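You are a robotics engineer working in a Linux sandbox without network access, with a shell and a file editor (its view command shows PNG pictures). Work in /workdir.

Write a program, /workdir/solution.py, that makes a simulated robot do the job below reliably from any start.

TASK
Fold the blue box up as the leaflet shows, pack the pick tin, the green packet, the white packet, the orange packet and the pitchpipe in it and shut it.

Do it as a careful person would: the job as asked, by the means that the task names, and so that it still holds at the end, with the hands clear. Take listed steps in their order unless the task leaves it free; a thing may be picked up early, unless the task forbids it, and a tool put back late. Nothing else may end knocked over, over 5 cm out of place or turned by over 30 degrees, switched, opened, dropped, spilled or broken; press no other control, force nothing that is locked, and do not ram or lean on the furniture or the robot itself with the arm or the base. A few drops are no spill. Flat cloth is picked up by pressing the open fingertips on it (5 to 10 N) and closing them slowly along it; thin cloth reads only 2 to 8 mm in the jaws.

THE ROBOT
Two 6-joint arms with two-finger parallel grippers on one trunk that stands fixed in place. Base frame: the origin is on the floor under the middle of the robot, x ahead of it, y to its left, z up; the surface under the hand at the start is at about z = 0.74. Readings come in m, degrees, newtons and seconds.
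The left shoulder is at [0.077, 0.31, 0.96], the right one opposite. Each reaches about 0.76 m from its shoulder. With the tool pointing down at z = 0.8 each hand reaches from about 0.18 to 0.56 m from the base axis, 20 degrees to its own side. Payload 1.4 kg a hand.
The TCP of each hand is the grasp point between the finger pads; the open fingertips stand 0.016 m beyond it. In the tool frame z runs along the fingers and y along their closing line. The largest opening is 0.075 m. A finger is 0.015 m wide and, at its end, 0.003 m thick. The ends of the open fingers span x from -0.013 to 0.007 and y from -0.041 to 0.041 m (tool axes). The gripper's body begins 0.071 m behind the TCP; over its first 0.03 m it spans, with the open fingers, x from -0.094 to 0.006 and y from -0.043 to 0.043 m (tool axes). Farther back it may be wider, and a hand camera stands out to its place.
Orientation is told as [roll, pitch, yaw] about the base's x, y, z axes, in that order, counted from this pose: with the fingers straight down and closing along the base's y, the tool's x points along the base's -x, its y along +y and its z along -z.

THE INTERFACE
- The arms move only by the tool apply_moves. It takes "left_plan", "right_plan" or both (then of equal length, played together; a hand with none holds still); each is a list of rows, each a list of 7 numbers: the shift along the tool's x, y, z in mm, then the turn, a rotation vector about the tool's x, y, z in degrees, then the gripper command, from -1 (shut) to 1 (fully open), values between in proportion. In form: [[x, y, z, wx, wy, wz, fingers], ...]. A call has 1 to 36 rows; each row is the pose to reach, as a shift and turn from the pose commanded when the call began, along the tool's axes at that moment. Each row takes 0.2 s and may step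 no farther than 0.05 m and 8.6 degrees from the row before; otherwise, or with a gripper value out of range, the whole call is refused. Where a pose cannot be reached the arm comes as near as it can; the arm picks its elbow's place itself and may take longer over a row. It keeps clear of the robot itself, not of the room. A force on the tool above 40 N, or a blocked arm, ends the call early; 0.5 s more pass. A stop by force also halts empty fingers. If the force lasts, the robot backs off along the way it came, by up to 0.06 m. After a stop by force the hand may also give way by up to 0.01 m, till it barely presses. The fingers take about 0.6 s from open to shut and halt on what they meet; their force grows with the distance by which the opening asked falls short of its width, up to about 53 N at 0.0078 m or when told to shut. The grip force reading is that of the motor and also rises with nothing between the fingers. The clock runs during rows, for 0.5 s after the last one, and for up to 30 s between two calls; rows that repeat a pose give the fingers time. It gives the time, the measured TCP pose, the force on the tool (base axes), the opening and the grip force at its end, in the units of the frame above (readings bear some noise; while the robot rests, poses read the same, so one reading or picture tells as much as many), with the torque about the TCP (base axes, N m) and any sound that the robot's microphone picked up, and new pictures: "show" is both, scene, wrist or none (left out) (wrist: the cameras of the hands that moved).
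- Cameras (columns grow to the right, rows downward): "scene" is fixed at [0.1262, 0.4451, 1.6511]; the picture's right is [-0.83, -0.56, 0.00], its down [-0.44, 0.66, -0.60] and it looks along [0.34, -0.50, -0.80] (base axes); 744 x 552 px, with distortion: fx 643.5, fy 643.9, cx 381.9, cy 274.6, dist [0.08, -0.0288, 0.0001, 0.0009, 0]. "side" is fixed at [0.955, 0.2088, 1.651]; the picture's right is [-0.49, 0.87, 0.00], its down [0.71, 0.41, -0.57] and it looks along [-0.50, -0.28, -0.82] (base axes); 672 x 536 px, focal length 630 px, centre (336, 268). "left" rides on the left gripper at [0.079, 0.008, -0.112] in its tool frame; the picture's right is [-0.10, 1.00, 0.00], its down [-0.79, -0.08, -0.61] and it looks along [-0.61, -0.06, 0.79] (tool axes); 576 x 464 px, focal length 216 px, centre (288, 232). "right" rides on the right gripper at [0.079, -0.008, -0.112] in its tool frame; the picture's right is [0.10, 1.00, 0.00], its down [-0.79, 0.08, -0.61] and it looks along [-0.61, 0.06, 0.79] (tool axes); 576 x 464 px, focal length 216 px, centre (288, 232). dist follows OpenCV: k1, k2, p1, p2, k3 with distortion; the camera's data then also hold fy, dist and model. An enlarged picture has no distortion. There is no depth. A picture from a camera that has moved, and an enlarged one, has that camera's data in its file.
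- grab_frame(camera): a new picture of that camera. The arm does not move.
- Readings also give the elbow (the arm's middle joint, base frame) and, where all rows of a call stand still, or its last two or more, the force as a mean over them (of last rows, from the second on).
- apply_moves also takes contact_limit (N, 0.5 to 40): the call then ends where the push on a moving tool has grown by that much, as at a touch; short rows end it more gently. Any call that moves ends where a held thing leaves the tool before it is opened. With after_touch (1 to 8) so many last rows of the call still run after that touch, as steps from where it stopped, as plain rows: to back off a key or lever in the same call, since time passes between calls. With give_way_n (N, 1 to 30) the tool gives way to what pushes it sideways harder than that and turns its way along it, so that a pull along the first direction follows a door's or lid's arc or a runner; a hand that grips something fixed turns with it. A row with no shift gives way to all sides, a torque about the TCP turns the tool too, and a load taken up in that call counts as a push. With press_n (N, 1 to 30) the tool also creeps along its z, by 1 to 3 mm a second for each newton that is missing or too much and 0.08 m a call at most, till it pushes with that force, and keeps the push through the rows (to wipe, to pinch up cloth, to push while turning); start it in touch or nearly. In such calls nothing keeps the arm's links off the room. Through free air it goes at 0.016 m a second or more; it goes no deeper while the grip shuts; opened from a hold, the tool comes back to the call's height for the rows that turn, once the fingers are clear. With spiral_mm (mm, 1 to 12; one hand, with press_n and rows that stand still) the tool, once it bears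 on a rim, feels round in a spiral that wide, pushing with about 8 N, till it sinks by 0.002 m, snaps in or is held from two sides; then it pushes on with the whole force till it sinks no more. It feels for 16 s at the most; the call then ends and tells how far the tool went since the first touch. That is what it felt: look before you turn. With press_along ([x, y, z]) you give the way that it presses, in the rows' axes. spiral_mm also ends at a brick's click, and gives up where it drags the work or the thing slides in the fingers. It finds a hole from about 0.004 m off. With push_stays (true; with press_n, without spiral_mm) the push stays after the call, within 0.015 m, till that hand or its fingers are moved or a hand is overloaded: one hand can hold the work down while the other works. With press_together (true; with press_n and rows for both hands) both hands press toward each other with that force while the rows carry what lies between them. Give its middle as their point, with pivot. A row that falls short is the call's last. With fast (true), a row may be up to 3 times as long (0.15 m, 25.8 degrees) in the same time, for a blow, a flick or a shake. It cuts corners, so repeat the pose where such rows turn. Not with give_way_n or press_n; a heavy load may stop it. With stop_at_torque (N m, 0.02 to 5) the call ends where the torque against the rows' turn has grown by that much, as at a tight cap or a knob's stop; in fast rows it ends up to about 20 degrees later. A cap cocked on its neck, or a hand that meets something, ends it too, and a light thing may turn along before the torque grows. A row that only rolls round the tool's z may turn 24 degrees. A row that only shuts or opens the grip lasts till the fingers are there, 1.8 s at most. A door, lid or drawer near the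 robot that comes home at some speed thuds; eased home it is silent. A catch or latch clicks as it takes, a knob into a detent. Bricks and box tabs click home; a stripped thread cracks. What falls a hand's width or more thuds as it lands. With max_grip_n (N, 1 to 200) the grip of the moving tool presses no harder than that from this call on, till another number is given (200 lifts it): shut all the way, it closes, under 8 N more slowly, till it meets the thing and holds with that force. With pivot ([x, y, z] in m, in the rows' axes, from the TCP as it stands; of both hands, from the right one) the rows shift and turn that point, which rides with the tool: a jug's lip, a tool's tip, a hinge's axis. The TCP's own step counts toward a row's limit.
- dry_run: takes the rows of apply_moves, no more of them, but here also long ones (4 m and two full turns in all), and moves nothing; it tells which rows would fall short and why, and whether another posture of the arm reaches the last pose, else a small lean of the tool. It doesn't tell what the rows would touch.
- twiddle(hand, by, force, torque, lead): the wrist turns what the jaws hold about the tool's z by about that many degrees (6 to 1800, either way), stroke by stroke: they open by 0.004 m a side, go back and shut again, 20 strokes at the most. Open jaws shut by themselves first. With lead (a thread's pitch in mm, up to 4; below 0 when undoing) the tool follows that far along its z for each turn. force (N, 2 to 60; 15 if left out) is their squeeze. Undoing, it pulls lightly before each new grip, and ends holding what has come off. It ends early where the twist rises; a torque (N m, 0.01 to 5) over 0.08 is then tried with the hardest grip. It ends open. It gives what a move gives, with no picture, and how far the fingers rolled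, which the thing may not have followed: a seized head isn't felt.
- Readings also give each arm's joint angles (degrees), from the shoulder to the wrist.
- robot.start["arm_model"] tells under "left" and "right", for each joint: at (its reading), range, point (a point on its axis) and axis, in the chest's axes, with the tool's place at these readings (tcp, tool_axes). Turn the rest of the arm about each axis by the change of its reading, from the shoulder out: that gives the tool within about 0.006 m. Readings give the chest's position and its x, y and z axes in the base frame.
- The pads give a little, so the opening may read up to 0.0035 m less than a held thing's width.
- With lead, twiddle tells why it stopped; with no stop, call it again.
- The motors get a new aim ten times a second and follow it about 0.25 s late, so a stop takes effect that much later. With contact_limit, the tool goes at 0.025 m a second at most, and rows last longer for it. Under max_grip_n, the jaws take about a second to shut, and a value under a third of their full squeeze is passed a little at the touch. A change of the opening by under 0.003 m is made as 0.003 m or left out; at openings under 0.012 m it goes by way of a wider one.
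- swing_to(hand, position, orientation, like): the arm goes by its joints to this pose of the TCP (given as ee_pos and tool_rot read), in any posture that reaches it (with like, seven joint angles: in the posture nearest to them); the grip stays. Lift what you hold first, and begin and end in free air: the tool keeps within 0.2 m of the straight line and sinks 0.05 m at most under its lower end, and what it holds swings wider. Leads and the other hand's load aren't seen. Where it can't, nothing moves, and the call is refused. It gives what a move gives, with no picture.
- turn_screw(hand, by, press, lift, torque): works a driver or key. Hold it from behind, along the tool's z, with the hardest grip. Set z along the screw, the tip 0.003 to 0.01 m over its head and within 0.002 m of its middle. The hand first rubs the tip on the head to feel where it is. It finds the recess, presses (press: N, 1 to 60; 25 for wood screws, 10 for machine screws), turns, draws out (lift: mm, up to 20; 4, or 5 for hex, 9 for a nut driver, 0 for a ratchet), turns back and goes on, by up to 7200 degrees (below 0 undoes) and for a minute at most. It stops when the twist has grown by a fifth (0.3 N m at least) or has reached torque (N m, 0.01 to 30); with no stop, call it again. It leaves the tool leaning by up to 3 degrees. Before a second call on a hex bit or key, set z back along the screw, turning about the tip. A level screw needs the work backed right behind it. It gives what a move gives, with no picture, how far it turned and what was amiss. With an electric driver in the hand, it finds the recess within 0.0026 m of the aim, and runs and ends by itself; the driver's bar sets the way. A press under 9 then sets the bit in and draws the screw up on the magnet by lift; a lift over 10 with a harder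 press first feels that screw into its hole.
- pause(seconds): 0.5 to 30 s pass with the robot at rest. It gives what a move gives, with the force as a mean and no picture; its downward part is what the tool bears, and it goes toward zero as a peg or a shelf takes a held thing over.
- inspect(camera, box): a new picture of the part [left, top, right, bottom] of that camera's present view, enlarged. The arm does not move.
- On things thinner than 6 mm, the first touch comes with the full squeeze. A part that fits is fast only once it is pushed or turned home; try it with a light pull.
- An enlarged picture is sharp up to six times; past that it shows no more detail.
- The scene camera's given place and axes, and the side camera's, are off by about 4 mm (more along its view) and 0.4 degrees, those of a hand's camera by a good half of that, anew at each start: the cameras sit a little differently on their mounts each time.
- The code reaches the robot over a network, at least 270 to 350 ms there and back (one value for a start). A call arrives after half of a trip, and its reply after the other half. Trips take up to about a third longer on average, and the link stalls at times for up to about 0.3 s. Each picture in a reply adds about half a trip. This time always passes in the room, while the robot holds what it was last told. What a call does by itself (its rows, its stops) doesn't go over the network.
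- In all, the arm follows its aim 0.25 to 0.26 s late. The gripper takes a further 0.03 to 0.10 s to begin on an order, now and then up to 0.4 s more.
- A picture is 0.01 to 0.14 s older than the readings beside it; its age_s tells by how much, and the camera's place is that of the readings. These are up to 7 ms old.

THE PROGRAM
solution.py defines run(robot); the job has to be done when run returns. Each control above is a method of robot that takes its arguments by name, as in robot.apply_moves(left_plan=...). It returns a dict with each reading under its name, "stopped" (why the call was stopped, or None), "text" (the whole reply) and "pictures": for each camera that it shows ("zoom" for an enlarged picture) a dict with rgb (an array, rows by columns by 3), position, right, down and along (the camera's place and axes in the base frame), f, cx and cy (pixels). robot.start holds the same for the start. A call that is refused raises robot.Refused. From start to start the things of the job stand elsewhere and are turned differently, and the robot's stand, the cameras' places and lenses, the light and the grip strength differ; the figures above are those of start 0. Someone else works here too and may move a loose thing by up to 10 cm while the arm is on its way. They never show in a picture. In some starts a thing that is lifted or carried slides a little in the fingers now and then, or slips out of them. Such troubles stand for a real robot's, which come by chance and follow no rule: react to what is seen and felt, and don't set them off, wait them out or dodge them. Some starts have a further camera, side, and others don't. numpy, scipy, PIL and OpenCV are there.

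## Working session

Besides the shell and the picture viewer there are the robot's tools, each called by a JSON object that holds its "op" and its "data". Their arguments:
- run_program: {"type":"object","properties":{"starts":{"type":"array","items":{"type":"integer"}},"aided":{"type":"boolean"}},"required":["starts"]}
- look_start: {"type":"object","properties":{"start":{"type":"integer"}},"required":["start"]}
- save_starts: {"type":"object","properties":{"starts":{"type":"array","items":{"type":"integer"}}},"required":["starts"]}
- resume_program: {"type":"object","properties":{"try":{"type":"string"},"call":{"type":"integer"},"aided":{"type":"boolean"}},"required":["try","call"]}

Start 0 reads:
clock: 0.0
left_ee_pos: [0.2716, 0.4449, 0.9994]
left_tool_rot: [0.5, -0.1, 0.3]
left_ft_force: [0.0, -0.5, 1.1]
left_torque: [-0.01, -0.02, 0.0]
left_grip_width: 0.0751
left_gripper_force: 0.1
left_joint angles: [-29.4, 4.6, 0.0, 95.4, 79.7, 90.4, -29.1]
left_elbow: [0.096, 0.32, 1.2229]
right_ee_pos: [0.3061, -0.1355, 0.9896]
right_tool_rot: [-0.2, -0.3, 0.3]
right_ft_force: [-0.4, 0.5, -0.3]
right_torque: [-0.02, 0.02, 0.02]
right_grip_width: 0.0751
right_gripper_force: 0.0
right_joint angles: [29.7, 13.4, 0.0, 87.3, 79.1, 90.3, 29.4]
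right_elbow: [0.1301, -0.2601, 1.2168]
chest position: [0.0, 0.0, 0.9601]
chest axes: [[1.0, 0.0, 0.0], [0.0, 1.0, 0.0], [0.0, 0.0, 1.0]]
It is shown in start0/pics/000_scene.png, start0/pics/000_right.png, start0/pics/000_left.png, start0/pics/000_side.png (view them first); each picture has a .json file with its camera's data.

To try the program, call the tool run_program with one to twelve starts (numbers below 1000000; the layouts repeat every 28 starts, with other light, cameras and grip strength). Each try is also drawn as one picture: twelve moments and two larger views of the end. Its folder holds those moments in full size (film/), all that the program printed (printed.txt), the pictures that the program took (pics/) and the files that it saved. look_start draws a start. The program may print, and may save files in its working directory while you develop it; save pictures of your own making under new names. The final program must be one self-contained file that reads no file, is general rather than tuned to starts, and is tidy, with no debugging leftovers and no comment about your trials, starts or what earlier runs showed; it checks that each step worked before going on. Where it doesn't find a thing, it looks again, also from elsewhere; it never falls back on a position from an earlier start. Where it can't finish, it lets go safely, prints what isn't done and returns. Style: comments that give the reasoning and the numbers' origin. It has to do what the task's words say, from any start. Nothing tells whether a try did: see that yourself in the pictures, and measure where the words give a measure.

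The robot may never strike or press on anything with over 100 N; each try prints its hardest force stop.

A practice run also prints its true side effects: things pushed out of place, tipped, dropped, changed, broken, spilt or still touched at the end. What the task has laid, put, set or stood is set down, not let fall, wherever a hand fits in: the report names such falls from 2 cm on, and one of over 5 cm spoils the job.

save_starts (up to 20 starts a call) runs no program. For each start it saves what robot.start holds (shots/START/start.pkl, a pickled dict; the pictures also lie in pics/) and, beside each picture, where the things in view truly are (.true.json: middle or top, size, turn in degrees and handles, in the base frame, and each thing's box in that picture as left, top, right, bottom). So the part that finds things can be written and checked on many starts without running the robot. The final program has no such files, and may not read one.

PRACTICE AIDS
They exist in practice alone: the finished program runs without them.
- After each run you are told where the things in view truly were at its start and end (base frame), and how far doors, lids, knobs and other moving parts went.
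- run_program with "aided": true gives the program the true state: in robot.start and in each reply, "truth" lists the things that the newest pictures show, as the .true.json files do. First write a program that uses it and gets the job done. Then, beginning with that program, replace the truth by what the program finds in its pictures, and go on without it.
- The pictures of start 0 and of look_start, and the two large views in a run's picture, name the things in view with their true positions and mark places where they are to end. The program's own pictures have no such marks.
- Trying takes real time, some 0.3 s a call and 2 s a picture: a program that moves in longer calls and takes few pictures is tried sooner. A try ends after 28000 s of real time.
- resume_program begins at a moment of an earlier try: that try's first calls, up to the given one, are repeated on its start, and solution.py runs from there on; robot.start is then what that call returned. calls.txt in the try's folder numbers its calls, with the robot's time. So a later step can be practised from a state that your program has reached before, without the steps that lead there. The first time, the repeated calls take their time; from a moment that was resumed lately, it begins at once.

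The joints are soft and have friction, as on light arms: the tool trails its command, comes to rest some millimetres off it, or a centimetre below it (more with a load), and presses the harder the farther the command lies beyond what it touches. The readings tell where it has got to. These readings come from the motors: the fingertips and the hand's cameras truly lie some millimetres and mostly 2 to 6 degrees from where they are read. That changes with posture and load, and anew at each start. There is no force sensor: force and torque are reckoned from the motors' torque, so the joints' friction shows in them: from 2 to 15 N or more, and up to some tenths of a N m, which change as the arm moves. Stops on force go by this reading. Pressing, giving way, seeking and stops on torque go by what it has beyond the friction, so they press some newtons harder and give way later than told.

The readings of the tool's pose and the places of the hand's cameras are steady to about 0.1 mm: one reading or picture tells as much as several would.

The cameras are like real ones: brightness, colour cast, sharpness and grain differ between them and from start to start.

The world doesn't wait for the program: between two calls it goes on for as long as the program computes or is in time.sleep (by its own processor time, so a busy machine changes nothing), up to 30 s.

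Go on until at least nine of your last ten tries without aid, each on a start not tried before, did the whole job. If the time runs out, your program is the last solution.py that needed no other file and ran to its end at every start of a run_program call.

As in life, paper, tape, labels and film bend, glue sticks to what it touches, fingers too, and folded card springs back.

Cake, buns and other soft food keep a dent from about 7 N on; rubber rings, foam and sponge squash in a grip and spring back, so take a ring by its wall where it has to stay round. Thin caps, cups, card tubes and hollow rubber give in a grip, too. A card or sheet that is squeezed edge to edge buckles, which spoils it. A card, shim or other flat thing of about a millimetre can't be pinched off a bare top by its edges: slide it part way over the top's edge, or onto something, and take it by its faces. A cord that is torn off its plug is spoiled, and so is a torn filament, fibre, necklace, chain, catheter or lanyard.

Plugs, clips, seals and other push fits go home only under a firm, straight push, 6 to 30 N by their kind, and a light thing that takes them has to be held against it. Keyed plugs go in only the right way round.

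```bash
cd /workdir; ls -laR . | head -50; cat start0/pics/*.json; nproc; free -g; python3 -V; pip list 2>/dev/null
```

```text
.:
total 16
drwxr-xr-x  4 agent agent 4096 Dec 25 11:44 .
drwxr-xr-x 22 root  root  4096 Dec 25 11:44 ..
drwxr-xr-x  2 agent agent 4096 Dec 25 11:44 pics
drwxr-xr-x  3 agent agent 4096 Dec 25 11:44 start0

./pics:
total 8
drwxr-xr-x 2 agent agent 4096 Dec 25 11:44 .
drwxr-xr-x 4 agent agent 4096 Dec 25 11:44 ..

./start0:
total 12
drwxr-xr-x 3 agent agent 4096 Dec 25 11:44 .
drwxr-xr-x 4 agent agent 4096 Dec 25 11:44 ..
drwxr-xr-x 2 agent agent 4096 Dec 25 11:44 pics

./start0/pics:
total 1760
drwxr-xr-x 2 agent agent   4096 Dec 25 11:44 .
drwxr-xr-x 3 agent agent   4096 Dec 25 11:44 ..
-rw-r--r-- 1 agent agent    198 Jan  1  1970 000_left.json
-rw-r--r-- 1 agent agent 320580 Jan  1  1970 000_left.png
-rw-r--r-- 1 agent agent    198 Jan  1  1970 000_right.json
-rw-r--r-- 1 agent agent 405526 Jan  1  1970 000_right.png
-rw-r--r-- 1 agent agent    275 Jan  1  1970 000_scene.json
-rw-r--r-- 1 agent agent 547298 Jan  1  1970 000_scene.png
-rw-r--r-- 1 agent agent    196 Jan  1  1970 000_side.json
-rw-r--r-- 1 agent agent 494493 Jan  1  1970 000_side.png
{"position": [0.1926, 0.4506, 1.1118], "right": [0.092, 0.9957, 0.0097], "down": [0.7866, -0.0787, 0.6124], "along": [0.6105, -0.0487, -0.7904], "f": 215.6, "cx": 288.0, "cy": 232.0, "age_s": 0.032}{"position": [0.2244, -0.1433, 1.1009], "right": [-0.103, 0.9947, -0.0028], "down": [0.7839, 0.0829, 0.6153], "along": [0.6122, 0.0611, -0.7883], "f": 215.6, "cx": 288.0, "cy": 232.0, "age_s": 0.04}{"position": [0.1262, 0.4451, 1.6511], "right": [-0.8311, -0.5562, 0.0], "down": [-0.4434, 0.6626, -0.6035], "along": [0.3357, -0.5016, -0.7973], "f": 643.5, "cx": 381.9, "cy": 274.6, "fy": 643.9, "dist": [0.08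, -0.0288, 0.0001, 0.0009, 0], "model": "radial", "age_s": 0.107}{"position": [0.955, 0.2088, 1.651], "right": [-0.4936, 0.8697, 0.0], "down": [0.7141, 0.4053, -0.5708], "along": [-0.4964, -0.2817, -0.8211], "f": 630.2, "cx": 336.0, "cy": 268.0, "age_s": 0.059}2
               total        used        free      shared  buff/cache   available
Mem:               3           0           3           0           0           3
Swap:              0           0           0
Python 3.13.15
```

View /workdir/start0/pics/000_scene.png

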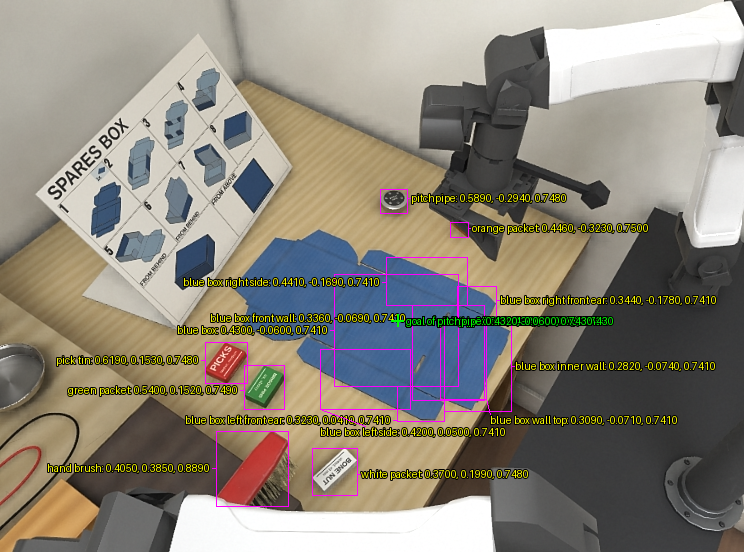

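View /workdir/start0/pics/000_right.png

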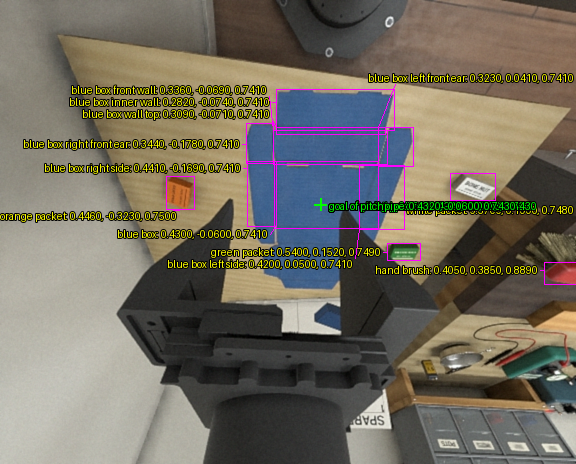

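View /workdir/start0/pics/000_left.png

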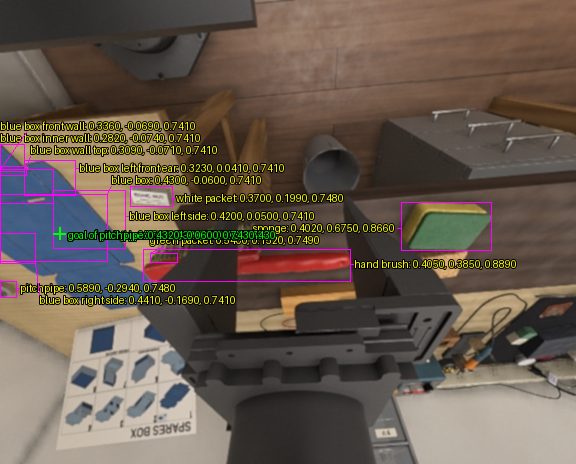

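View /workdir/start0/pics/000_side.png

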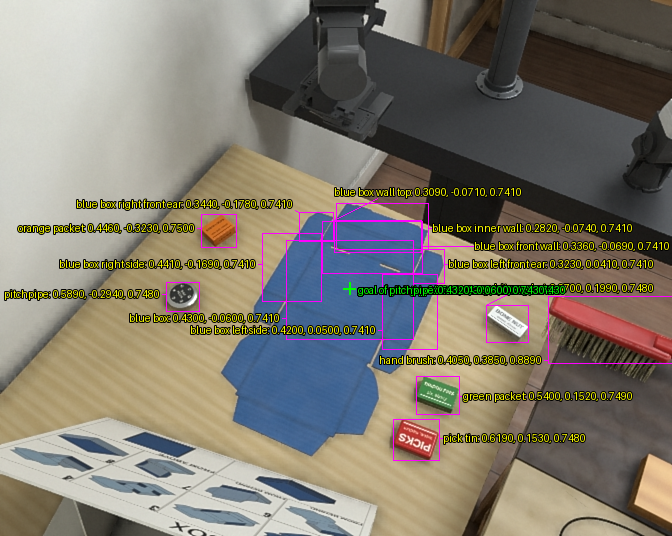

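{"op": "save_starts", "data": {"starts": [0,1,2,3,4,5,6,7,8,9,10,11,12,13,14,15,16,17,18,19]}}

```text
shots/0: start.pkl, pics/000_scene.true.json, pics/000_right.true.json, pics/000_left.true.json, pics/000_side.true.json
shots/1: start.pkl, pics/000_scene.true.json, pics/000_right.true.json, pics/000_left.true.json, pics/000_side.true.json
shots/2: start.pkl, pics/000_scene.true.json, pics/000_right.true.json, pics/000_left.true.json, pics/000_side.true.json
shots/3: start.pkl, pics/000_scene.true.json, pics/000_right.true.json, pics/000_left.true.json, pics/000_side.true.json
shots/4: start.pkl, pics/000_scene.true.json, pics/000_right.true.json, pics/000_left.true.json, pics/000_side.true.json
shots/5: start.pkl, pics/000_scene.true.json, pics/000_right.true.json, pics/000_left.true.json, pics/000_side.true.json
shots/6: start.pkl, pics/000_scene.true.json, pics/000_right.true.json, pics/000_left.true.json, pics/000_side.true.json
shots/7: start.pkl, pics/000_scene.true.json, pics/000_right.true.json, pics/000_left.true.json, pics/000_side.true.json
shots/8: start.pkl, pics/000_scene.true.json, pics/000_right.true.json, pics/000_left.true.json, pics/000_side.true.json
shots/9: start.pkl, pics/000_scene.true.json, pics/000_right.true.json, pics/000_left.true.json, pics/000_side.true.json
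shots/10: start.pkl, pics/000_scene.true.json, pics/000_right.true.json, pics/000_left.true.json, pics/000_side.true.json
shots/11: start.pkl, pics/000_scene.true.json, pics/000_right.true.json, pics/000_left.true.json, pics/000_side.true.json
shots/12: start.pkl, pics/000_scene.true.json, pics/000_right.true.json, pics/000_left.true.json, pics/000_side.true.json
shots/13: start.pkl, pics/000_scene.true.json, pics/000_right.true.json, pics/000_left.true.json, pics/000_side.true.json
shots/14: start.pkl, pics/000_scene.true.json, pics/000_right.true.json, pics/000_left.true.json, pics/000_side.true.json
shots/15: start.pkl, pics/000_scene.true.json, pics/000_right.true.json, pics/000_left.true.json, pics/000_side.true.json
shots/16: start.pkl, pics/000_scene.true.json, pics/000_right.true.json, pics/000_left.true.json, pics/000_side.true.json
shots/17: start.pkl, pics/000_scene.true.json, pics/000_right.true.json, pics/000_left.true.json, pics/000_side.true.json
shots/18: start.pkl, pics/000_scene.true.json, pics/000_right.true.json, pics/000_left.true.json, pics/000_side.true.json
shots/19: start.pkl, pics/000_scene.true.json, pics/000_right.true.json, pics/000_left.true.json, pics/000_side.true.json
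```

```bash
cd /workdir; ls -R shots | head -40; cat shots/0/pics/*scene*.true.json; python3 -c "
import numpy, scipy, cv2, PIL; print(numpy.__version__, scipy.__version__, cv2.__version__, PIL.__version__)
try:
  import matplotlib; print('mpl')
except Exception as e: print(e)
try:
  import mujoco; print('mj')
except Exception as e: print(e)
"; which gcc g++ cc
```

```text
shots:
0
1
10
11
12
13
14
15
16
17
18
19
2
3
4
5
6
7
8
9

shots/0:
pics
start.pkl

shots/0/pics:
000_left.json
000_left.png
000_left.true.json
000_right.json
000_right.png
000_right.true.json
000_scene.json
000_scene.png
000_scene.true.json
000_side.json
000_side.png
000_side.true.json

{"time_s": 0.0, "things": [{"name": "blue box", "centre": [0.43, -0.06, 0.741], "size": [0.173, 0.143, 0.003], "yaw": -85.0, "tilt": 0, "foot_top_z": [0.74, 0.743], "box": [334, 274, 458, 386]}, {"name": "pick tin", "centre": [0.619, 0.153, 0.748], "size": [0.058, 0.042, 0.017], "yaw": -83.0, "tilt": 0, "foot_top_z": [0.74, 0.757], "box": [205, 342, 247, 383]}, {"name": "blue box inside", "top": [0.432, -0.06, 0.743], "size": [0.146, 0.106], "yaw": -85.0}, {"name": "green packet", "centre": [0.54, 0.152, 0.749], "size": [0.056, 0.036, 0.018], "yaw": 97.0, "tilt": 0, "foot_top_z": [0.74, 0.758], "box": [244, 365, 284, 409]}, {"name": "white packet", "centre": [0.37, 0.199, 0.748], "size": [0.062, 0.026, 0.017], "yaw": 78.0, "tilt": 0, "foot_top_z": [0.74, 0.757], "box": [312, 448, 357, 495]}, {"name": "orange packet", "centre": [0.446, -0.323, 0.75], "size": [0.048, 0.038, 0.02], "yaw": 163.0, "tilt": 0, "foot_top_z": [0.74, 0.76], "box": [450, 222, 468, 237]}, {"name": "pitchpipe", "centre": [0.589, -0.294, 0.748], "size": [0.052, 0.052, 0.017], "yaw": -115.0, "tilt": 0, "foot_top_z": [0.74, 0.757], "box": [380, 189,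 407, 213]}, {"name": "hand brush", "centre": [0.405, 0.385, 0.889], "size": [0.284, 0.036, 0.078], "yaw": -88.0, "tilt": 0, "foot_top_z": [0.85, 0.928], "handles": [[0.402, 0.469, 0.913]], "box": [216, 431, 288, 506]}, {"name": "blue box right front ear", "centre": [0.344, -0.178, 0.741], "handles": [[0.321, -0.176, 0.741]], "moves": "turns", "axis": [-0.09, 1.0, 0.0], "pivot": [0.373, -0.176, 0.741], "now": -0.0, "shut_open": [90.0, 0.0], "box": [457, 286, 496, 318]}, {"name": "blue box wall top", "centre": [0.309, -0.071, 0.741], "moves": "turns", "axis": [-0.09, 1.0, 0.0], "pivot": [0.312, -0.071, 0.741], "now": -0.0, "shut_open": [90.0, 0.0], "box": [440, 318, 486, 399]}, {"name": "blue box inner wall", "centre": [0.282, -0.074, 0.741], "handles": [[0.267, -0.075, 0.741]], "moves": "turns", "axis": [-0.09, 1.0, 0.0], "pivot": [0.306, -0.071, 0.741], "now": 0.0, "shut_open": [90.0, 0.0], "box": [444, 319, 511, 411]}, {"name": "blue box front wall", "centre": [0.336, -0.069, 0.741], "moves": "turns", "axis": [-0.09, 1.0, 0.0], "pivot": [0.359, -0.066, 0.741], "now": -0.0, "shut_open": [90.0, 0.0], "box": [412, 305, 484, 400]}, {"name": "blue box right side", "centre": [0.441, -0.169, 0.741], "moves": "turns", "axis": [-1.0, -0.09, 0.0], "pivot": [0.438, -0.146, 0.741], "now": 0.0, "shut_open": [90.0, 0.0], "box": [386, 257, 467, 305]}, {"name": "sponge", "centre": [0.402, 0.675, 0.866], "corners": [[0.438, 0.715, 0.853], [0.379, 0.724, 0.853], [0.366, 0.635, 0.867], [0.425, 0.626, 0.853]], "top_z": 0.882}, {"name": "blue box left front ear", "centre": [0.323, 0.041, 0.741], "handles": [[0.301, 0.029, 0.741]], "moves": "turns", "axis": [-0.09, 1.0, 0.0], "pivot": [0.352, 0.044, 0.741], "now": -0.0, "shut_open": [90.0, 0.0], "box": [397, 386, 444, 421]}, {"name": "blue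 box left side", "centre": [0.42, 0.05, 0.741], "moves": "turns", "axis": [1.0, 0.09, 0.0], "pivot": [0.422, 0.026, 0.741], "now": 0.0, "shut_open": [90.0, 0.0], "box": [320, 349, 410, 409]}]}2.3.5 1.16.1 4.12.0 12.3.0
No module named 'matplotlib'
mjwhich: no gcc in (/usr/local/sbin:/usr/local/bin:/usr/sbin:/usr/bin:/sbin:/bin)
which: no g++ in (/usr/local/sbin:/usr/local/bin:/usr/sbin:/usr/bin:/sbin:/bin)
which: no cc in (/usr/local/sbin:/usr/local/bin:/usr/sbin:/usr/bin:/sbin:/bin)
```

```bash
cd /workdir; python3 -c "
import pickle, json, numpy as np
s=pickle.load(open('shots/0/start.pkl','rb'))
for k,v in s.items():
    if k=='pictures':
        for c,p in v.items(): print(c,{a:(b.shape if a=='rgb' else b) for a,b in p.items()})
    else: print(k,':',v)
"
python3 - <<'E'
import json,glob
for i in range(20):
    th={}
    for f in glob.glob(f'/workdir/shots/{i}/pics/*.true.json'):
        for t in json.load(open(f))['things']: th[t['name']]=t
    print('---',i, len(glob.glob(f'/workdir/shots/{i}/pics/*.true.json')))
    for n,t in th.items():
        if 'moves' in t: continue
        print('  ',n,t.get('centre',t.get('top')),t.get('size'),t.get('yaw'))
E
```

```text
stopped : None
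text : clock: 0.0
left_ee_pos: [0.2716, 0.4449, 0.9994]
left_tool_rot: [0.5, -0.1, 0.3]
left_ft_force: [0.0, -0.5, 1.1]
left_torque: [-0.01, -0.02, 0.0]
left_grip_width: 0.0751
left_gripper_force: 0.1
left_joint angles: [-29.4, 4.6, 0.0, 95.4, 79.7, 90.4, -29.1]
left_elbow: [0.096, 0.32, 1.2229]
right_ee_pos: [0.3061, -0.1355, 0.9896]
right_tool_rot: [-0.2, -0.3, 0.3]
right_ft_force: [-0.4, 0.5, -0.3]
right_torque: [-0.02, 0.02, 0.02]
right_grip_width: 0.0751
right_gripper_force: 0.0
right_joint angles: [29.7, 13.4, 0.0, 87.3, 79.1, 90.3, 29.4]
right_elbow: [0.1301, -0.2601, 1.2168]
chest position: [0.0, 0.0, 0.9601]
chest axes: [[1.0, 0.0, 0.0], [0.0, 1.0, 0.0], [0.0, 0.0, 1.0]]
clock : 0.0
left_ee_pos : [0.2716, 0.4449, 0.9994]
left_tool_rot : [0.5, -0.1, 0.3]
left_ft_force : [0.0, -0.5, 1.1]
left_torque : [-0.01, -0.02, 0.0]
left_grip_width : 0.0751
left_gripper_force : 0.1
left_joint angles : [-29.4, 4.6, 0.0, 95.4, 79.7, 90.4, -29.1]
left_elbow : [0.096, 0.32, 1.2229]
right_ee_pos : [0.3061, -0.1355, 0.9896]
right_tool_rot : [-0.2, -0.3, 0.3]
right_ft_force : [-0.4, 0.5, -0.3]
right_torque : [-0.02, 0.02, 0.02]
right_grip_width : 0.0751
right_gripper_force : 0.0
right_joint angles : [29.7, 13.4, 0.0, 87.3, 79.1, 90.3, 29.4]
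right_elbow : [0.1301, -0.2601, 1.2168]
chest position : [0.0, 0.0, 0.9601]
chest axes : [[1.0, 0.0, 0.0], [0.0, 1.0, 0.0], [0.0, 0.0, 1.0]]
scene {'position': array([0.1262, 0.4451, 1.6511]), 'right': array([-0.8311, -0.5562,  0.    ]), 'down': array([-0.4434,  0.6626, -0.6035]), 'along': array([ 0.3357, -0.5016, -0.7973]), 'f': 643.5, 'cx': 381.9, 'cy': 274.6, 'fy': 643.9, 'dist': array([ 0.08  , -0.0288,  0.0001,  0.0009,  0.    ]), 'model': 'radial', 'age_s': 0.107, 'rgb': (552, 744, 3)}
right {'position': array([ 0.2244, -0.1433,  1.1009]), 'right': array([-0.103 ,  0.9947, -0.0028]), 'down': array([0.7839, 0.0829, 0.6153]), 'along': array([ 0.6122,  0.0611, -0.7883]), 'f': 215.6, 'cx': 288.0, 'cy': 232.0, 'age_s': 0.04, 'rgb': (464, 576, 3)}
left {'position': array([0.1926, 0.4506, 1.1118]), 'right': array([0.092 , 0.9957, 0.0097]), 'down': array([ 0.7866, -0.0787,  0.6124]), 'along': array([ 0.6105, -0.0487, -0.7904]), 'f': 215.6, 'cx': 288.0, 'cy': 232.0, 'age_s': 0.032, 'rgb': (464, 576, 3)}
side {'position': array([0.955 , 0.2088, 1.651 ]), 'right': array([-0.4936,  0.8697,  0.    ]), 'down': array([ 0.7141,  0.4053, -0.5708]), 'along': array([-0.4964, -0.2817, -0.8211]), 'f': 630.2, 'cx': 336.0, 'cy': 268.0, 'age_s': 0.059, 'rgb': (536, 672, 3)}
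arm_model : {'left': {'at': [-29.36, 4.56, 0.0, 95.45, 79.66, 90.42, -29.09], 'range': [[-148.0, 173.0], [-88.0, 118.0], [0.0, 0.0], [2.0, 175.0], [-88.0, 88.0], [2.0, 178.0], [-118.0, 118.0]], 'point': [[0.06, 0.3, -0.0409], [0.0774, 0.3098, 0.0], [0.0774, 0.3098, 0.0], [0.0957, 0.3201, 0.2632], [0.3151, 0.4435, 0.2797], [0.3499, 0.4631, 0.2059], [0.3155, 0.444, 0.1704]], 'axis': [[0.0, 0.0, -1.0], [-0.4902, 0.8716, 0.0], [0.0, 0.0, 0.0], [-0.4902, 0.8716, 0.0], [-0.4902, 0.8716, 0.0], [0.8716, 0.4902, 0.0057], [-0.0014, -0.0092, 1.0]], 'slides': [False, False, False, False, False, False, False], 'tcp': [0.2717, 0.445, 0.0393], 'tool_axes': [[-1.0, -0.0047, -0.0014], [-0.0047, 0.9999, 0.0092], [0.0014, 0.0092, -1.0]]}, 'right': {'at': [29.71, 13.39, 0.0, 87.34, 79.12, 90.28, 29.43], 'range': [[-148.0, 173.0], [-88.0, 118.0], [0.0, 0.0], [2.0, 175.0], [-88.0, 88.0], [2.0, 178.0], [-118.0, 118.0]], 'point': [[0.06, -0.3, -0.0409], [0.0774, -0.2901, 0.0], [0.0774, -0.2901, 0.0], [0.1305, -0.2598, 0.2568], [0.3493, -0.1349, 0.2701], [0.3837, -0.1153, 0.1962], [0.3496, -0.135, 0.1608]], 'axis': [[0.0, 0.0, 1.0], [-0.4956, 0.8686, 0.0], [0.0, 0.0, 0.0], [-0.4956, 0.8686, 0.0], [-0.4956, 0.8686, 0.0], [-0.8686, -0.4956, -0.0025], [0.0046, -0.003, -1.0]], 'slides': [False, False, False, False, False, False, False], 'tcp': [0.3062, -0.1356, 0.0296], 'tool_axes': [[-1.0, -0.0048, -0.0046], [-0.0048, 1.0, -0.003], [0.0046, -0.003, -1.0]]}}
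--- 0 4
   blue box [0.43, -0.06, 0.741] [0.173, 0.143, 0.003] -85.0
   pick tin [0.619, 0.153, 0.748] [0.058, 0.042, 0.017] -83.0
   blue box inside [0.432, -0.06, 0.743] [0.146, 0.106] -85.0
   green packet [0.54, 0.152, 0.749] [0.056, 0.036, 0.018] 97.0
   white packet [0.37, 0.199, 0.748] [0.062, 0.026, 0.017] 78.0
   orange packet [0.446, -0.323, 0.75] [0.048, 0.038, 0.02] 163.0
   pitchpipe [0.589, -0.294, 0.748] [0.052, 0.052, 0.017] -115.0
   hand brush [0.405, 0.385, 0.889] [0.284, 0.036, 0.078] -88.0
   sponge [0.402, 0.675, 0.866] None None
--- 1 4
   blue box [0.332, -0.197, 0.741] [0.173, 0.143, 0.003] -80.0
   pick tin [0.269, 0.066, 0.748] [0.058, 0.042, 0.017] 121.0
   blue box inside [0.334, -0.197, 0.743] [0.146, 0.106] -80.0
   green packet [0.493, 0.144, 0.749] [0.056, 0.036, 0.018] -139.0
   white packet [0.403, 0.044, 0.748] [0.062, 0.026, 0.017] -158.0
   orange packet [0.582, -0.375, 0.75] [0.048, 0.038, 0.02] -44.0
   pitchpipe [0.342, -0.407, 0.748] [0.052, 0.052, 0.017] 11.0
   hand brush [0.355, 0.335, 0.889] [0.284, 0.036, 0.078] -88.0
   sponge [0.352, 0.625, 0.866] None None
--- 2 4
   blue box [0.457, -0.178, 0.741] [0.173, 0.143, 0.003] -120.0
   pick tin [0.551, -0.007, 0.748] [0.058, 0.042, 0.017] -179.0
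   blue box inside [0.458, -0.179, 0.743] [0.146, 0.106] -120.0
   green packet [0.338, 0.058, 0.749] [0.056, 0.036, 0.018] 90.0
   white packet [0.659, 0.038, 0.748] [0.062, 0.026, 0.017] -165.0
   orange packet [0.352, -0.345, 0.75] [0.048, 0.038, 0.02] -32.0
   pitchpipe [0.517, -0.411, 0.748] [0.052, 0.052, 0.017] 57.0
   hand brush [0.455, 0.335, 0.889] [0.284, 0.036, 0.078] -88.0
--- 3 4
   blue box [0.419, -0.076, 0.741] [0.173, 0.143, 0.003] -116.0
   pick tin [0.4, 0.208, 0.748] [0.058, 0.042, 0.017] 67.0
   blue box inside [0.421, -0.077, 0.743] [0.146, 0.106] -116.0
   green packet [0.492, 0.149, 0.749] [0.056, 0.036, 0.018] 34.0
   white packet [0.61, 0.073, 0.748] [0.062, 0.026, 0.017] 21.0
   orange packet [0.384, -0.336, 0.75] [0.048, 0.038, 0.02] 118.0
   pitchpipe [0.737, -0.28, 0.748] [0.052, 0.052, 0.017] 22.0
   hand brush [0.455, 0.385, 0.889] [0.284, 0.036, 0.078] -88.0
--- 4 4
   blue box [0.386, -0.065, 0.741] [0.173, 0.143, 0.003] -100.0
   pick tin [0.33, 0.201, 0.748] [0.058, 0.042, 0.017] -133.0
   blue box inside [0.388, -0.065, 0.743] [0.146, 0.106] -100.0
   green packet [0.545, 0.166, 0.749] [0.056, 0.036, 0.018] 96.0
   white packet [0.426, 0.125, 0.748] [0.062, 0.026, 0.017] -156.0
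   orange packet [0.357, -0.264, 0.75] [0.048, 0.038, 0.02] 94.0
   pitchpipe [0.432, -0.356, 0.748] [0.052, 0.052, 0.017] 138.0
   hand brush [0.405, 0.385, 0.889] [0.284, 0.036, 0.078] -88.0
--- 5 4
   blue box [0.445, -0.033, 0.741] [0.173, 0.143, 0.003] -89.0
   pick tin [0.483, 0.184, 0.748] [0.058, 0.042, 0.017] -4.0
   blue box inside [0.447, -0.033, 0.743] [0.146, 0.106] -89.0
   green packet [0.613, 0.202, 0.749] [0.056, 0.036, 0.018] -117.0
   white packet [0.4, 0.199, 0.748] [0.062, 0.026, 0.017] -169.0
   orange packet [0.45, -0.349, 0.75] [0.048, 0.038, 0.02] -139.0
   pitchpipe [0.604, -0.327, 0.748] [0.052, 0.052, 0.017] 1.0
   hand brush [0.405, 0.385, 0.889] [0.284, 0.036, 0.078] -88.0
   sponge [0.402, 0.675, 0.866] None None
   sanding block [0.485, 0.675, 0.865] [0.11, 0.062, 0.03] -84.0
   maple blank [0.574, 0.57, 0.862] [0.3, 0.07, 0.024] -90.0
--- 6 4
   blue box [0.497, -0.097, 0.741] [0.173, 0.143, 0.003] -119.0
   pick tin [0.524, 0.198, 0.748] [0.058, 0.042, 0.017] -167.0
   blue box inside [0.498, -0.098, 0.743] [0.146, 0.106] -119.0
   green packet [0.321, 0.06, 0.749] [0.056, 0.036, 0.018] -135.0
   white packet [0.643, 0.062, 0.748] [0.062, 0.026, 0.017] -63.0
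   orange packet [0.361, -0.266, 0.75] [0.048, 0.038, 0.02] 174.0
   pitchpipe [0.332, -0.346, 0.748] [0.052, 0.052, 0.017] -138.0
   hand brush [0.405, 0.385, 0.889] [0.284, 0.036, 0.078] -88.0
--- 7 4
   blue box [0.404, -0.213, 0.741] [0.173, 0.143, 0.003] -75.0
   pick tin [0.314, -0.007, 0.748] [0.058, 0.042, 0.017] -144.0
   blue box inside [0.406, -0.213, 0.743] [0.146, 0.106] -75.0
   green packet [0.399, -0.02, 0.749] [0.056, 0.036, 0.018] -178.0
   white packet [0.511, 0.042, 0.748] [0.062, 0.026, 0.017] -38.0
   orange packet [0.371, -0.473, 0.75] [0.048, 0.038, 0.02] -128.0
   pitchpipe [0.546, -0.388, 0.748] [0.052, 0.052, 0.017] -28.0
   hand brush [0.405, 0.285, 0.889] [0.284, 0.036, 0.078] -88.0
   sponge [0.402, 0.575, 0.866] None None
   sanding block [0.485, 0.575, 0.865] [0.11, 0.062, 0.03] -84.0
   maple blank [0.574, 0.47, 0.862] [0.3, 0.07, 0.024] -90.0
--- 8 4
   blue box [0.445, -0.22, 0.741] [0.173, 0.143, 0.003] -75.0
   pick tin [0.447, -0.022, 0.748] [0.058, 0.042, 0.017] -144.0
   blue box inside [0.446, -0.22, 0.743] [0.146, 0.106] -75.0
   green packet [0.557, 0.037, 0.749] [0.056, 0.036, 0.018] 130.0
   white packet [0.331, 0.101, 0.748] [0.062, 0.026, 0.017] -179.0
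   orange packet [0.3, -0.411, 0.75] [0.048, 0.038, 0.02] -69.0
   pitchpipe [0.588, -0.419, 0.748] [0.052, 0.052, 0.017] 169.0
   hand brush [0.405, 0.285, 0.889] [0.284, 0.036, 0.078] -88.0
   sponge [0.402, 0.575, 0.866] None None
   sanding block [0.485, 0.575, 0.865] [0.11, 0.062, 0.03] -84.0
--- 9 4
   blue box [0.388, -0.119, 0.741] [0.173, 0.143, 0.003] -107.0
   pick tin [0.601, 0.138, 0.748] [0.058, 0.042, 0.017] 115.0
   blue box inside [0.39, -0.119, 0.743] [0.146, 0.106] -107.0
   green packet [0.31, 0.117, 0.749] [0.056, 0.036, 0.018] 75.0
   white packet [0.408, 0.072, 0.748] [0.062, 0.026, 0.017] 3.0
   orange packet [0.278, -0.396, 0.75] [0.048, 0.038, 0.02] 168.0
   pitchpipe [0.369, -0.325, 0.748] [0.052, 0.052, 0.017] 62.0
   hand brush [0.355, 0.335, 0.889] [0.284, 0.036, 0.078] -88.0
   sponge [0.352, 0.625, 0.866] None None
--- 10 4
   blue box [0.426, -0.097, 0.741] [0.173, 0.143, 0.003] -89.0
   pick tin [0.482, 0.156, 0.748] [0.058, 0.042, 0.017] 23.0
   blue box inside [0.428, -0.097, 0.743] [0.146, 0.106] -89.0
   green packet [0.315, 0.168, 0.749] [0.056, 0.036, 0.018] -18.0
   white packet [0.358, 0.085, 0.748] [0.062, 0.026, 0.017] 4.0
   orange packet [0.334, -0.267, 0.75] [0.048, 0.038, 0.02] -6.0
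   pitchpipe [0.527, -0.336, 0.748] [0.052, 0.052, 0.017] 12.0
--- 11 4
   blue box [0.414, -0.181, 0.741] [0.173, 0.143, 0.003] -69.0
   pick tin [0.624, 0.051, 0.748] [0.058, 0.042, 0.017] -172.0
   blue box inside [0.415, -0.18, 0.743] [0.146, 0.106] -69.0
   green packet [0.371, 0.124, 0.749] [0.056, 0.036, 0.018] 178.0
   white packet [0.463, 0.113, 0.748] [0.062, 0.026, 0.017] 70.0
   orange packet [0.404, -0.422, 0.75] [0.048, 0.038, 0.02] -158.0
   pitchpipe [0.541, -0.381, 0.748] [0.052, 0.052, 0.017] 156.0
   hand brush [0.405, 0.335, 0.889] [0.284, 0.036, 0.078] -88.0
   sponge [0.402, 0.625, 0.866] None None
--- 12 4
   blue box [0.497, -0.065, 0.741] [0.173, 0.143, 0.003] 103.0
   pick tin [0.325, 0.131, 0.748] [0.058, 0.042, 0.017] -163.0
   blue box inside [0.495, -0.065, 0.743] [0.146, 0.106] 103.0
   green packet [0.389, 0.194, 0.749] [0.056, 0.036, 0.018] 178.0
   white packet [0.561, 0.166, 0.748] [0.062, 0.026, 0.017] 45.0
   orange packet [0.541, -0.273, 0.75] [0.048, 0.038, 0.02] 169.0
   pitchpipe [0.301, -0.283, 0.748] [0.052, 0.052, 0.017] -106.0
   hand brush [0.405, 0.385, 0.889] [0.284, 0.036, 0.078] -88.0
   sponge [0.402, 0.675, 0.866] None None
   sanding block [0.485, 0.675, 0.865] [0.11, 0.062, 0.03] -84.0
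   maple blank [0.574, 0.57, 0.862] [0.3, 0.07, 0.024] -90.0
--- 13 4
   blue box [0.414, -0.221, 0.741] [0.173, 0.143, 0.003] -102.0
   pick tin [0.296, 0.082, 0.748] [0.058, 0.042, 0.017] -151.0
   blue box inside [0.415, -0.221, 0.743] [0.146, 0.106] -102.0
   green packet [0.434, 0.068, 0.749] [0.056, 0.036, 0.018] -38.0
   white packet [0.564, 0.088, 0.748] [0.062, 0.026, 0.017] -156.0
   orange packet [0.305, -0.413, 0.75] [0.048, 0.038, 0.02] 160.0
   pitchpipe [0.421, -0.441, 0.748] [0.052, 0.052, 0.017] 162.0
   hand brush [0.405, 0.285, 0.889] [0.284, 0.036, 0.078] -88.0
   sponge [0.402, 0.575, 0.866] None None
   sanding block [0.485, 0.575, 0.865] [0.11, 0.062, 0.03] -84.0
--- 14 4
   blue box [0.358, -0.112, 0.741] [0.173, 0.143, 0.003] -93.0
   pick tin [0.248, 0.092, 0.748] [0.058, 0.042, 0.017] 151.0
   blue box inside [0.36, -0.112, 0.743] [0.146, 0.106] -93.0
   green packet [0.358, 0.139, 0.749] [0.056, 0.036, 0.018] -30.0
   white packet [0.453, 0.061, 0.748] [0.062, 0.026, 0.017] 152.0
   orange packet [0.415, -0.332, 0.75] [0.048, 0.038, 0.02] 127.0
   pitchpipe [0.535, -0.394, 0.748] [0.052, 0.052, 0.017] 1.0
   hand brush [0.355, 0.335, 0.889] [0.284, 0.036, 0.078] -88.0
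--- 15 4
   blue box [0.402, -0.088, 0.741] [0.173, 0.143, 0.003] -98.0
   pick tin [0.36, 0.115, 0.748] [0.058, 0.042, 0.017] 93.0
   blue box inside [0.404, -0.088, 0.743] [0.146, 0.106] -98.0
   green packet [0.685, 0.144, 0.749] [0.056, 0.036, 0.018] -45.0
   white packet [0.577, 0.072, 0.748] [0.062, 0.026, 0.017] 19.0
   orange packet [0.712, -0.263, 0.75] [0.048, 0.038, 0.02] 178.0
   pitchpipe [0.501, -0.411, 0.748] [0.052, 0.052, 0.017] -85.0
   hand brush [0.405, 0.335, 0.889] [0.284, 0.036, 0.078] -88.0
   sponge [0.402, 0.625, 0.866] None None
--- 16 4
   blue box [0.396, -0.053, 0.741] [0.173, 0.143, 0.003] -96.0
   pick tin [0.464, 0.185, 0.748] [0.058, 0.042, 0.017] 114.0
   blue box inside [0.398, -0.053, 0.743] [0.146, 0.106] -96.0
   green packet [0.336, 0.166, 0.749] [0.056, 0.036, 0.018] -149.0
   white packet [0.566, 0.153, 0.748] [0.062, 0.026, 0.017] -135.0
   orange packet [0.436, -0.359, 0.75] [0.048, 0.038, 0.02] -164.0
   pitchpipe [0.469, -0.288, 0.748] [0.052, 0.052, 0.017] -82.0
   hand brush [0.405, 0.385, 0.889] [0.284, 0.036, 0.078] -88.0
   sponge [0.402, 0.675, 0.866] None None
--- 17 4
   blue box [0.435, -0.084, 0.741] [0.173, 0.143, 0.003] -82.0
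   pick tin [0.457, 0.164, 0.748] [0.058, 0.042, 0.017] -126.0
   blue box inside [0.436, -0.083, 0.743] [0.146, 0.106] -82.0
   green packet [0.301, 0.125, 0.749] [0.056, 0.036, 0.018] -119.0
   white packet [0.607, 0.122, 0.748] [0.062, 0.026, 0.017] 132.0
   orange packet [0.522, -0.279, 0.75] [0.048, 0.038, 0.02] 145.0
   pitchpipe [0.382, -0.339, 0.748] [0.052, 0.052, 0.017] 65.0
   hand brush [0.355, 0.385, 0.889] [0.284, 0.036, 0.078] -88.0
--- 18 4
   blue box [0.426, -0.065, 0.741] [0.173, 0.143, 0.003] -126.0
   pick tin [0.342, 0.171, 0.748] [0.058, 0.042, 0.017] -163.0
   blue box inside [0.428, -0.066, 0.743] [0.146, 0.106] -126.0
   green packet [0.486, 0.168, 0.749] [0.056, 0.036, 0.018] -6.0
   white packet [0.607, 0.096, 0.748] [0.062, 0.026, 0.017] 68.0
   orange packet [0.31, -0.222, 0.75] [0.048, 0.038, 0.02] 9.0
   pitchpipe [0.471, -0.353, 0.748] [0.052, 0.052, 0.017] 143.0
   hand brush [0.405, 0.385, 0.889] [0.284, 0.036, 0.078] -88.0
--- 19 4
   blue box [0.404, -0.093, 0.741] [0.173, 0.143, 0.003] -68.0
   pick tin [0.606, 0.155, 0.748] [0.058, 0.042, 0.017] -66.0
   blue box inside [0.406, -0.092, 0.743] [0.146, 0.106] -68.0
   green packet [0.423, 0.157, 0.749] [0.056, 0.036, 0.018] 107.0
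   white packet [0.526, 0.176, 0.748] [0.062, 0.026, 0.017] -154.0
   orange packet [0.447, -0.359, 0.75] [0.048, 0.038, 0.02] -178.0
   pitchpipe [0.549, -0.357, 0.748] [0.052, 0.052, 0.017] -147.0
   hand brush [0.405, 0.385, 0.889] [0.284, 0.036, 0.078] -88.0
   sponge [0.402, 0.675, 0.866] None None
```

{"op": "save_starts", "data": {"starts": [20,21,22,23,24,25,26,27,28,29,30,31]}}

```text
shots/20: start.pkl, pics/000_scene.true.json, pics/000_right.true.json, pics/000_left.true.json, pics/000_side.true.json
shots/21: start.pkl, pics/000_scene.true.json, pics/000_right.true.json, pics/000_left.true.json, pics/000_side.true.json
shots/22: start.pkl, pics/000_scene.true.json, pics/000_right.true.json, pics/000_left.true.json, pics/000_side.true.json
shots/23: start.pkl, pics/000_scene.true.json, pics/000_right.true.json, pics/000_left.true.json, pics/000_side.true.json
shots/24: start.pkl, pics/000_scene.true.json, pics/000_right.true.json, pics/000_left.true.json, pics/000_side.true.json
shots/25: start.pkl, pics/000_scene.true.json, pics/000_right.true.json, pics/000_left.true.json, pics/000_side.true.json
shots/26: start.pkl, pics/000_scene.true.json, pics/000_right.true.json, pics/000_left.true.json, pics/000_side.true.json
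shots/27: start.pkl, pics/000_scene.true.json, pics/000_right.true.json, pics/000_left.true.json, pics/000_side.true.json
shots/28: start.pkl, pics/000_scene.true.json, pics/000_right.true.json, pics/000_left.true.json, pics/000_side.true.json
shots/29: start.pkl, pics/000_scene.true.json, pics/000_right.true.json, pics/000_left.true.json, pics/000_side.true.json
shots/30: start.pkl, pics/000_scene.true.json, pics/000_right.true.json, pics/000_left.true.json, pics/000_side.true.json
shots/31: start.pkl, pics/000_scene.true.json, pics/000_right.true.json, pics/000_left.true.json, pics/000_side.true.json
```

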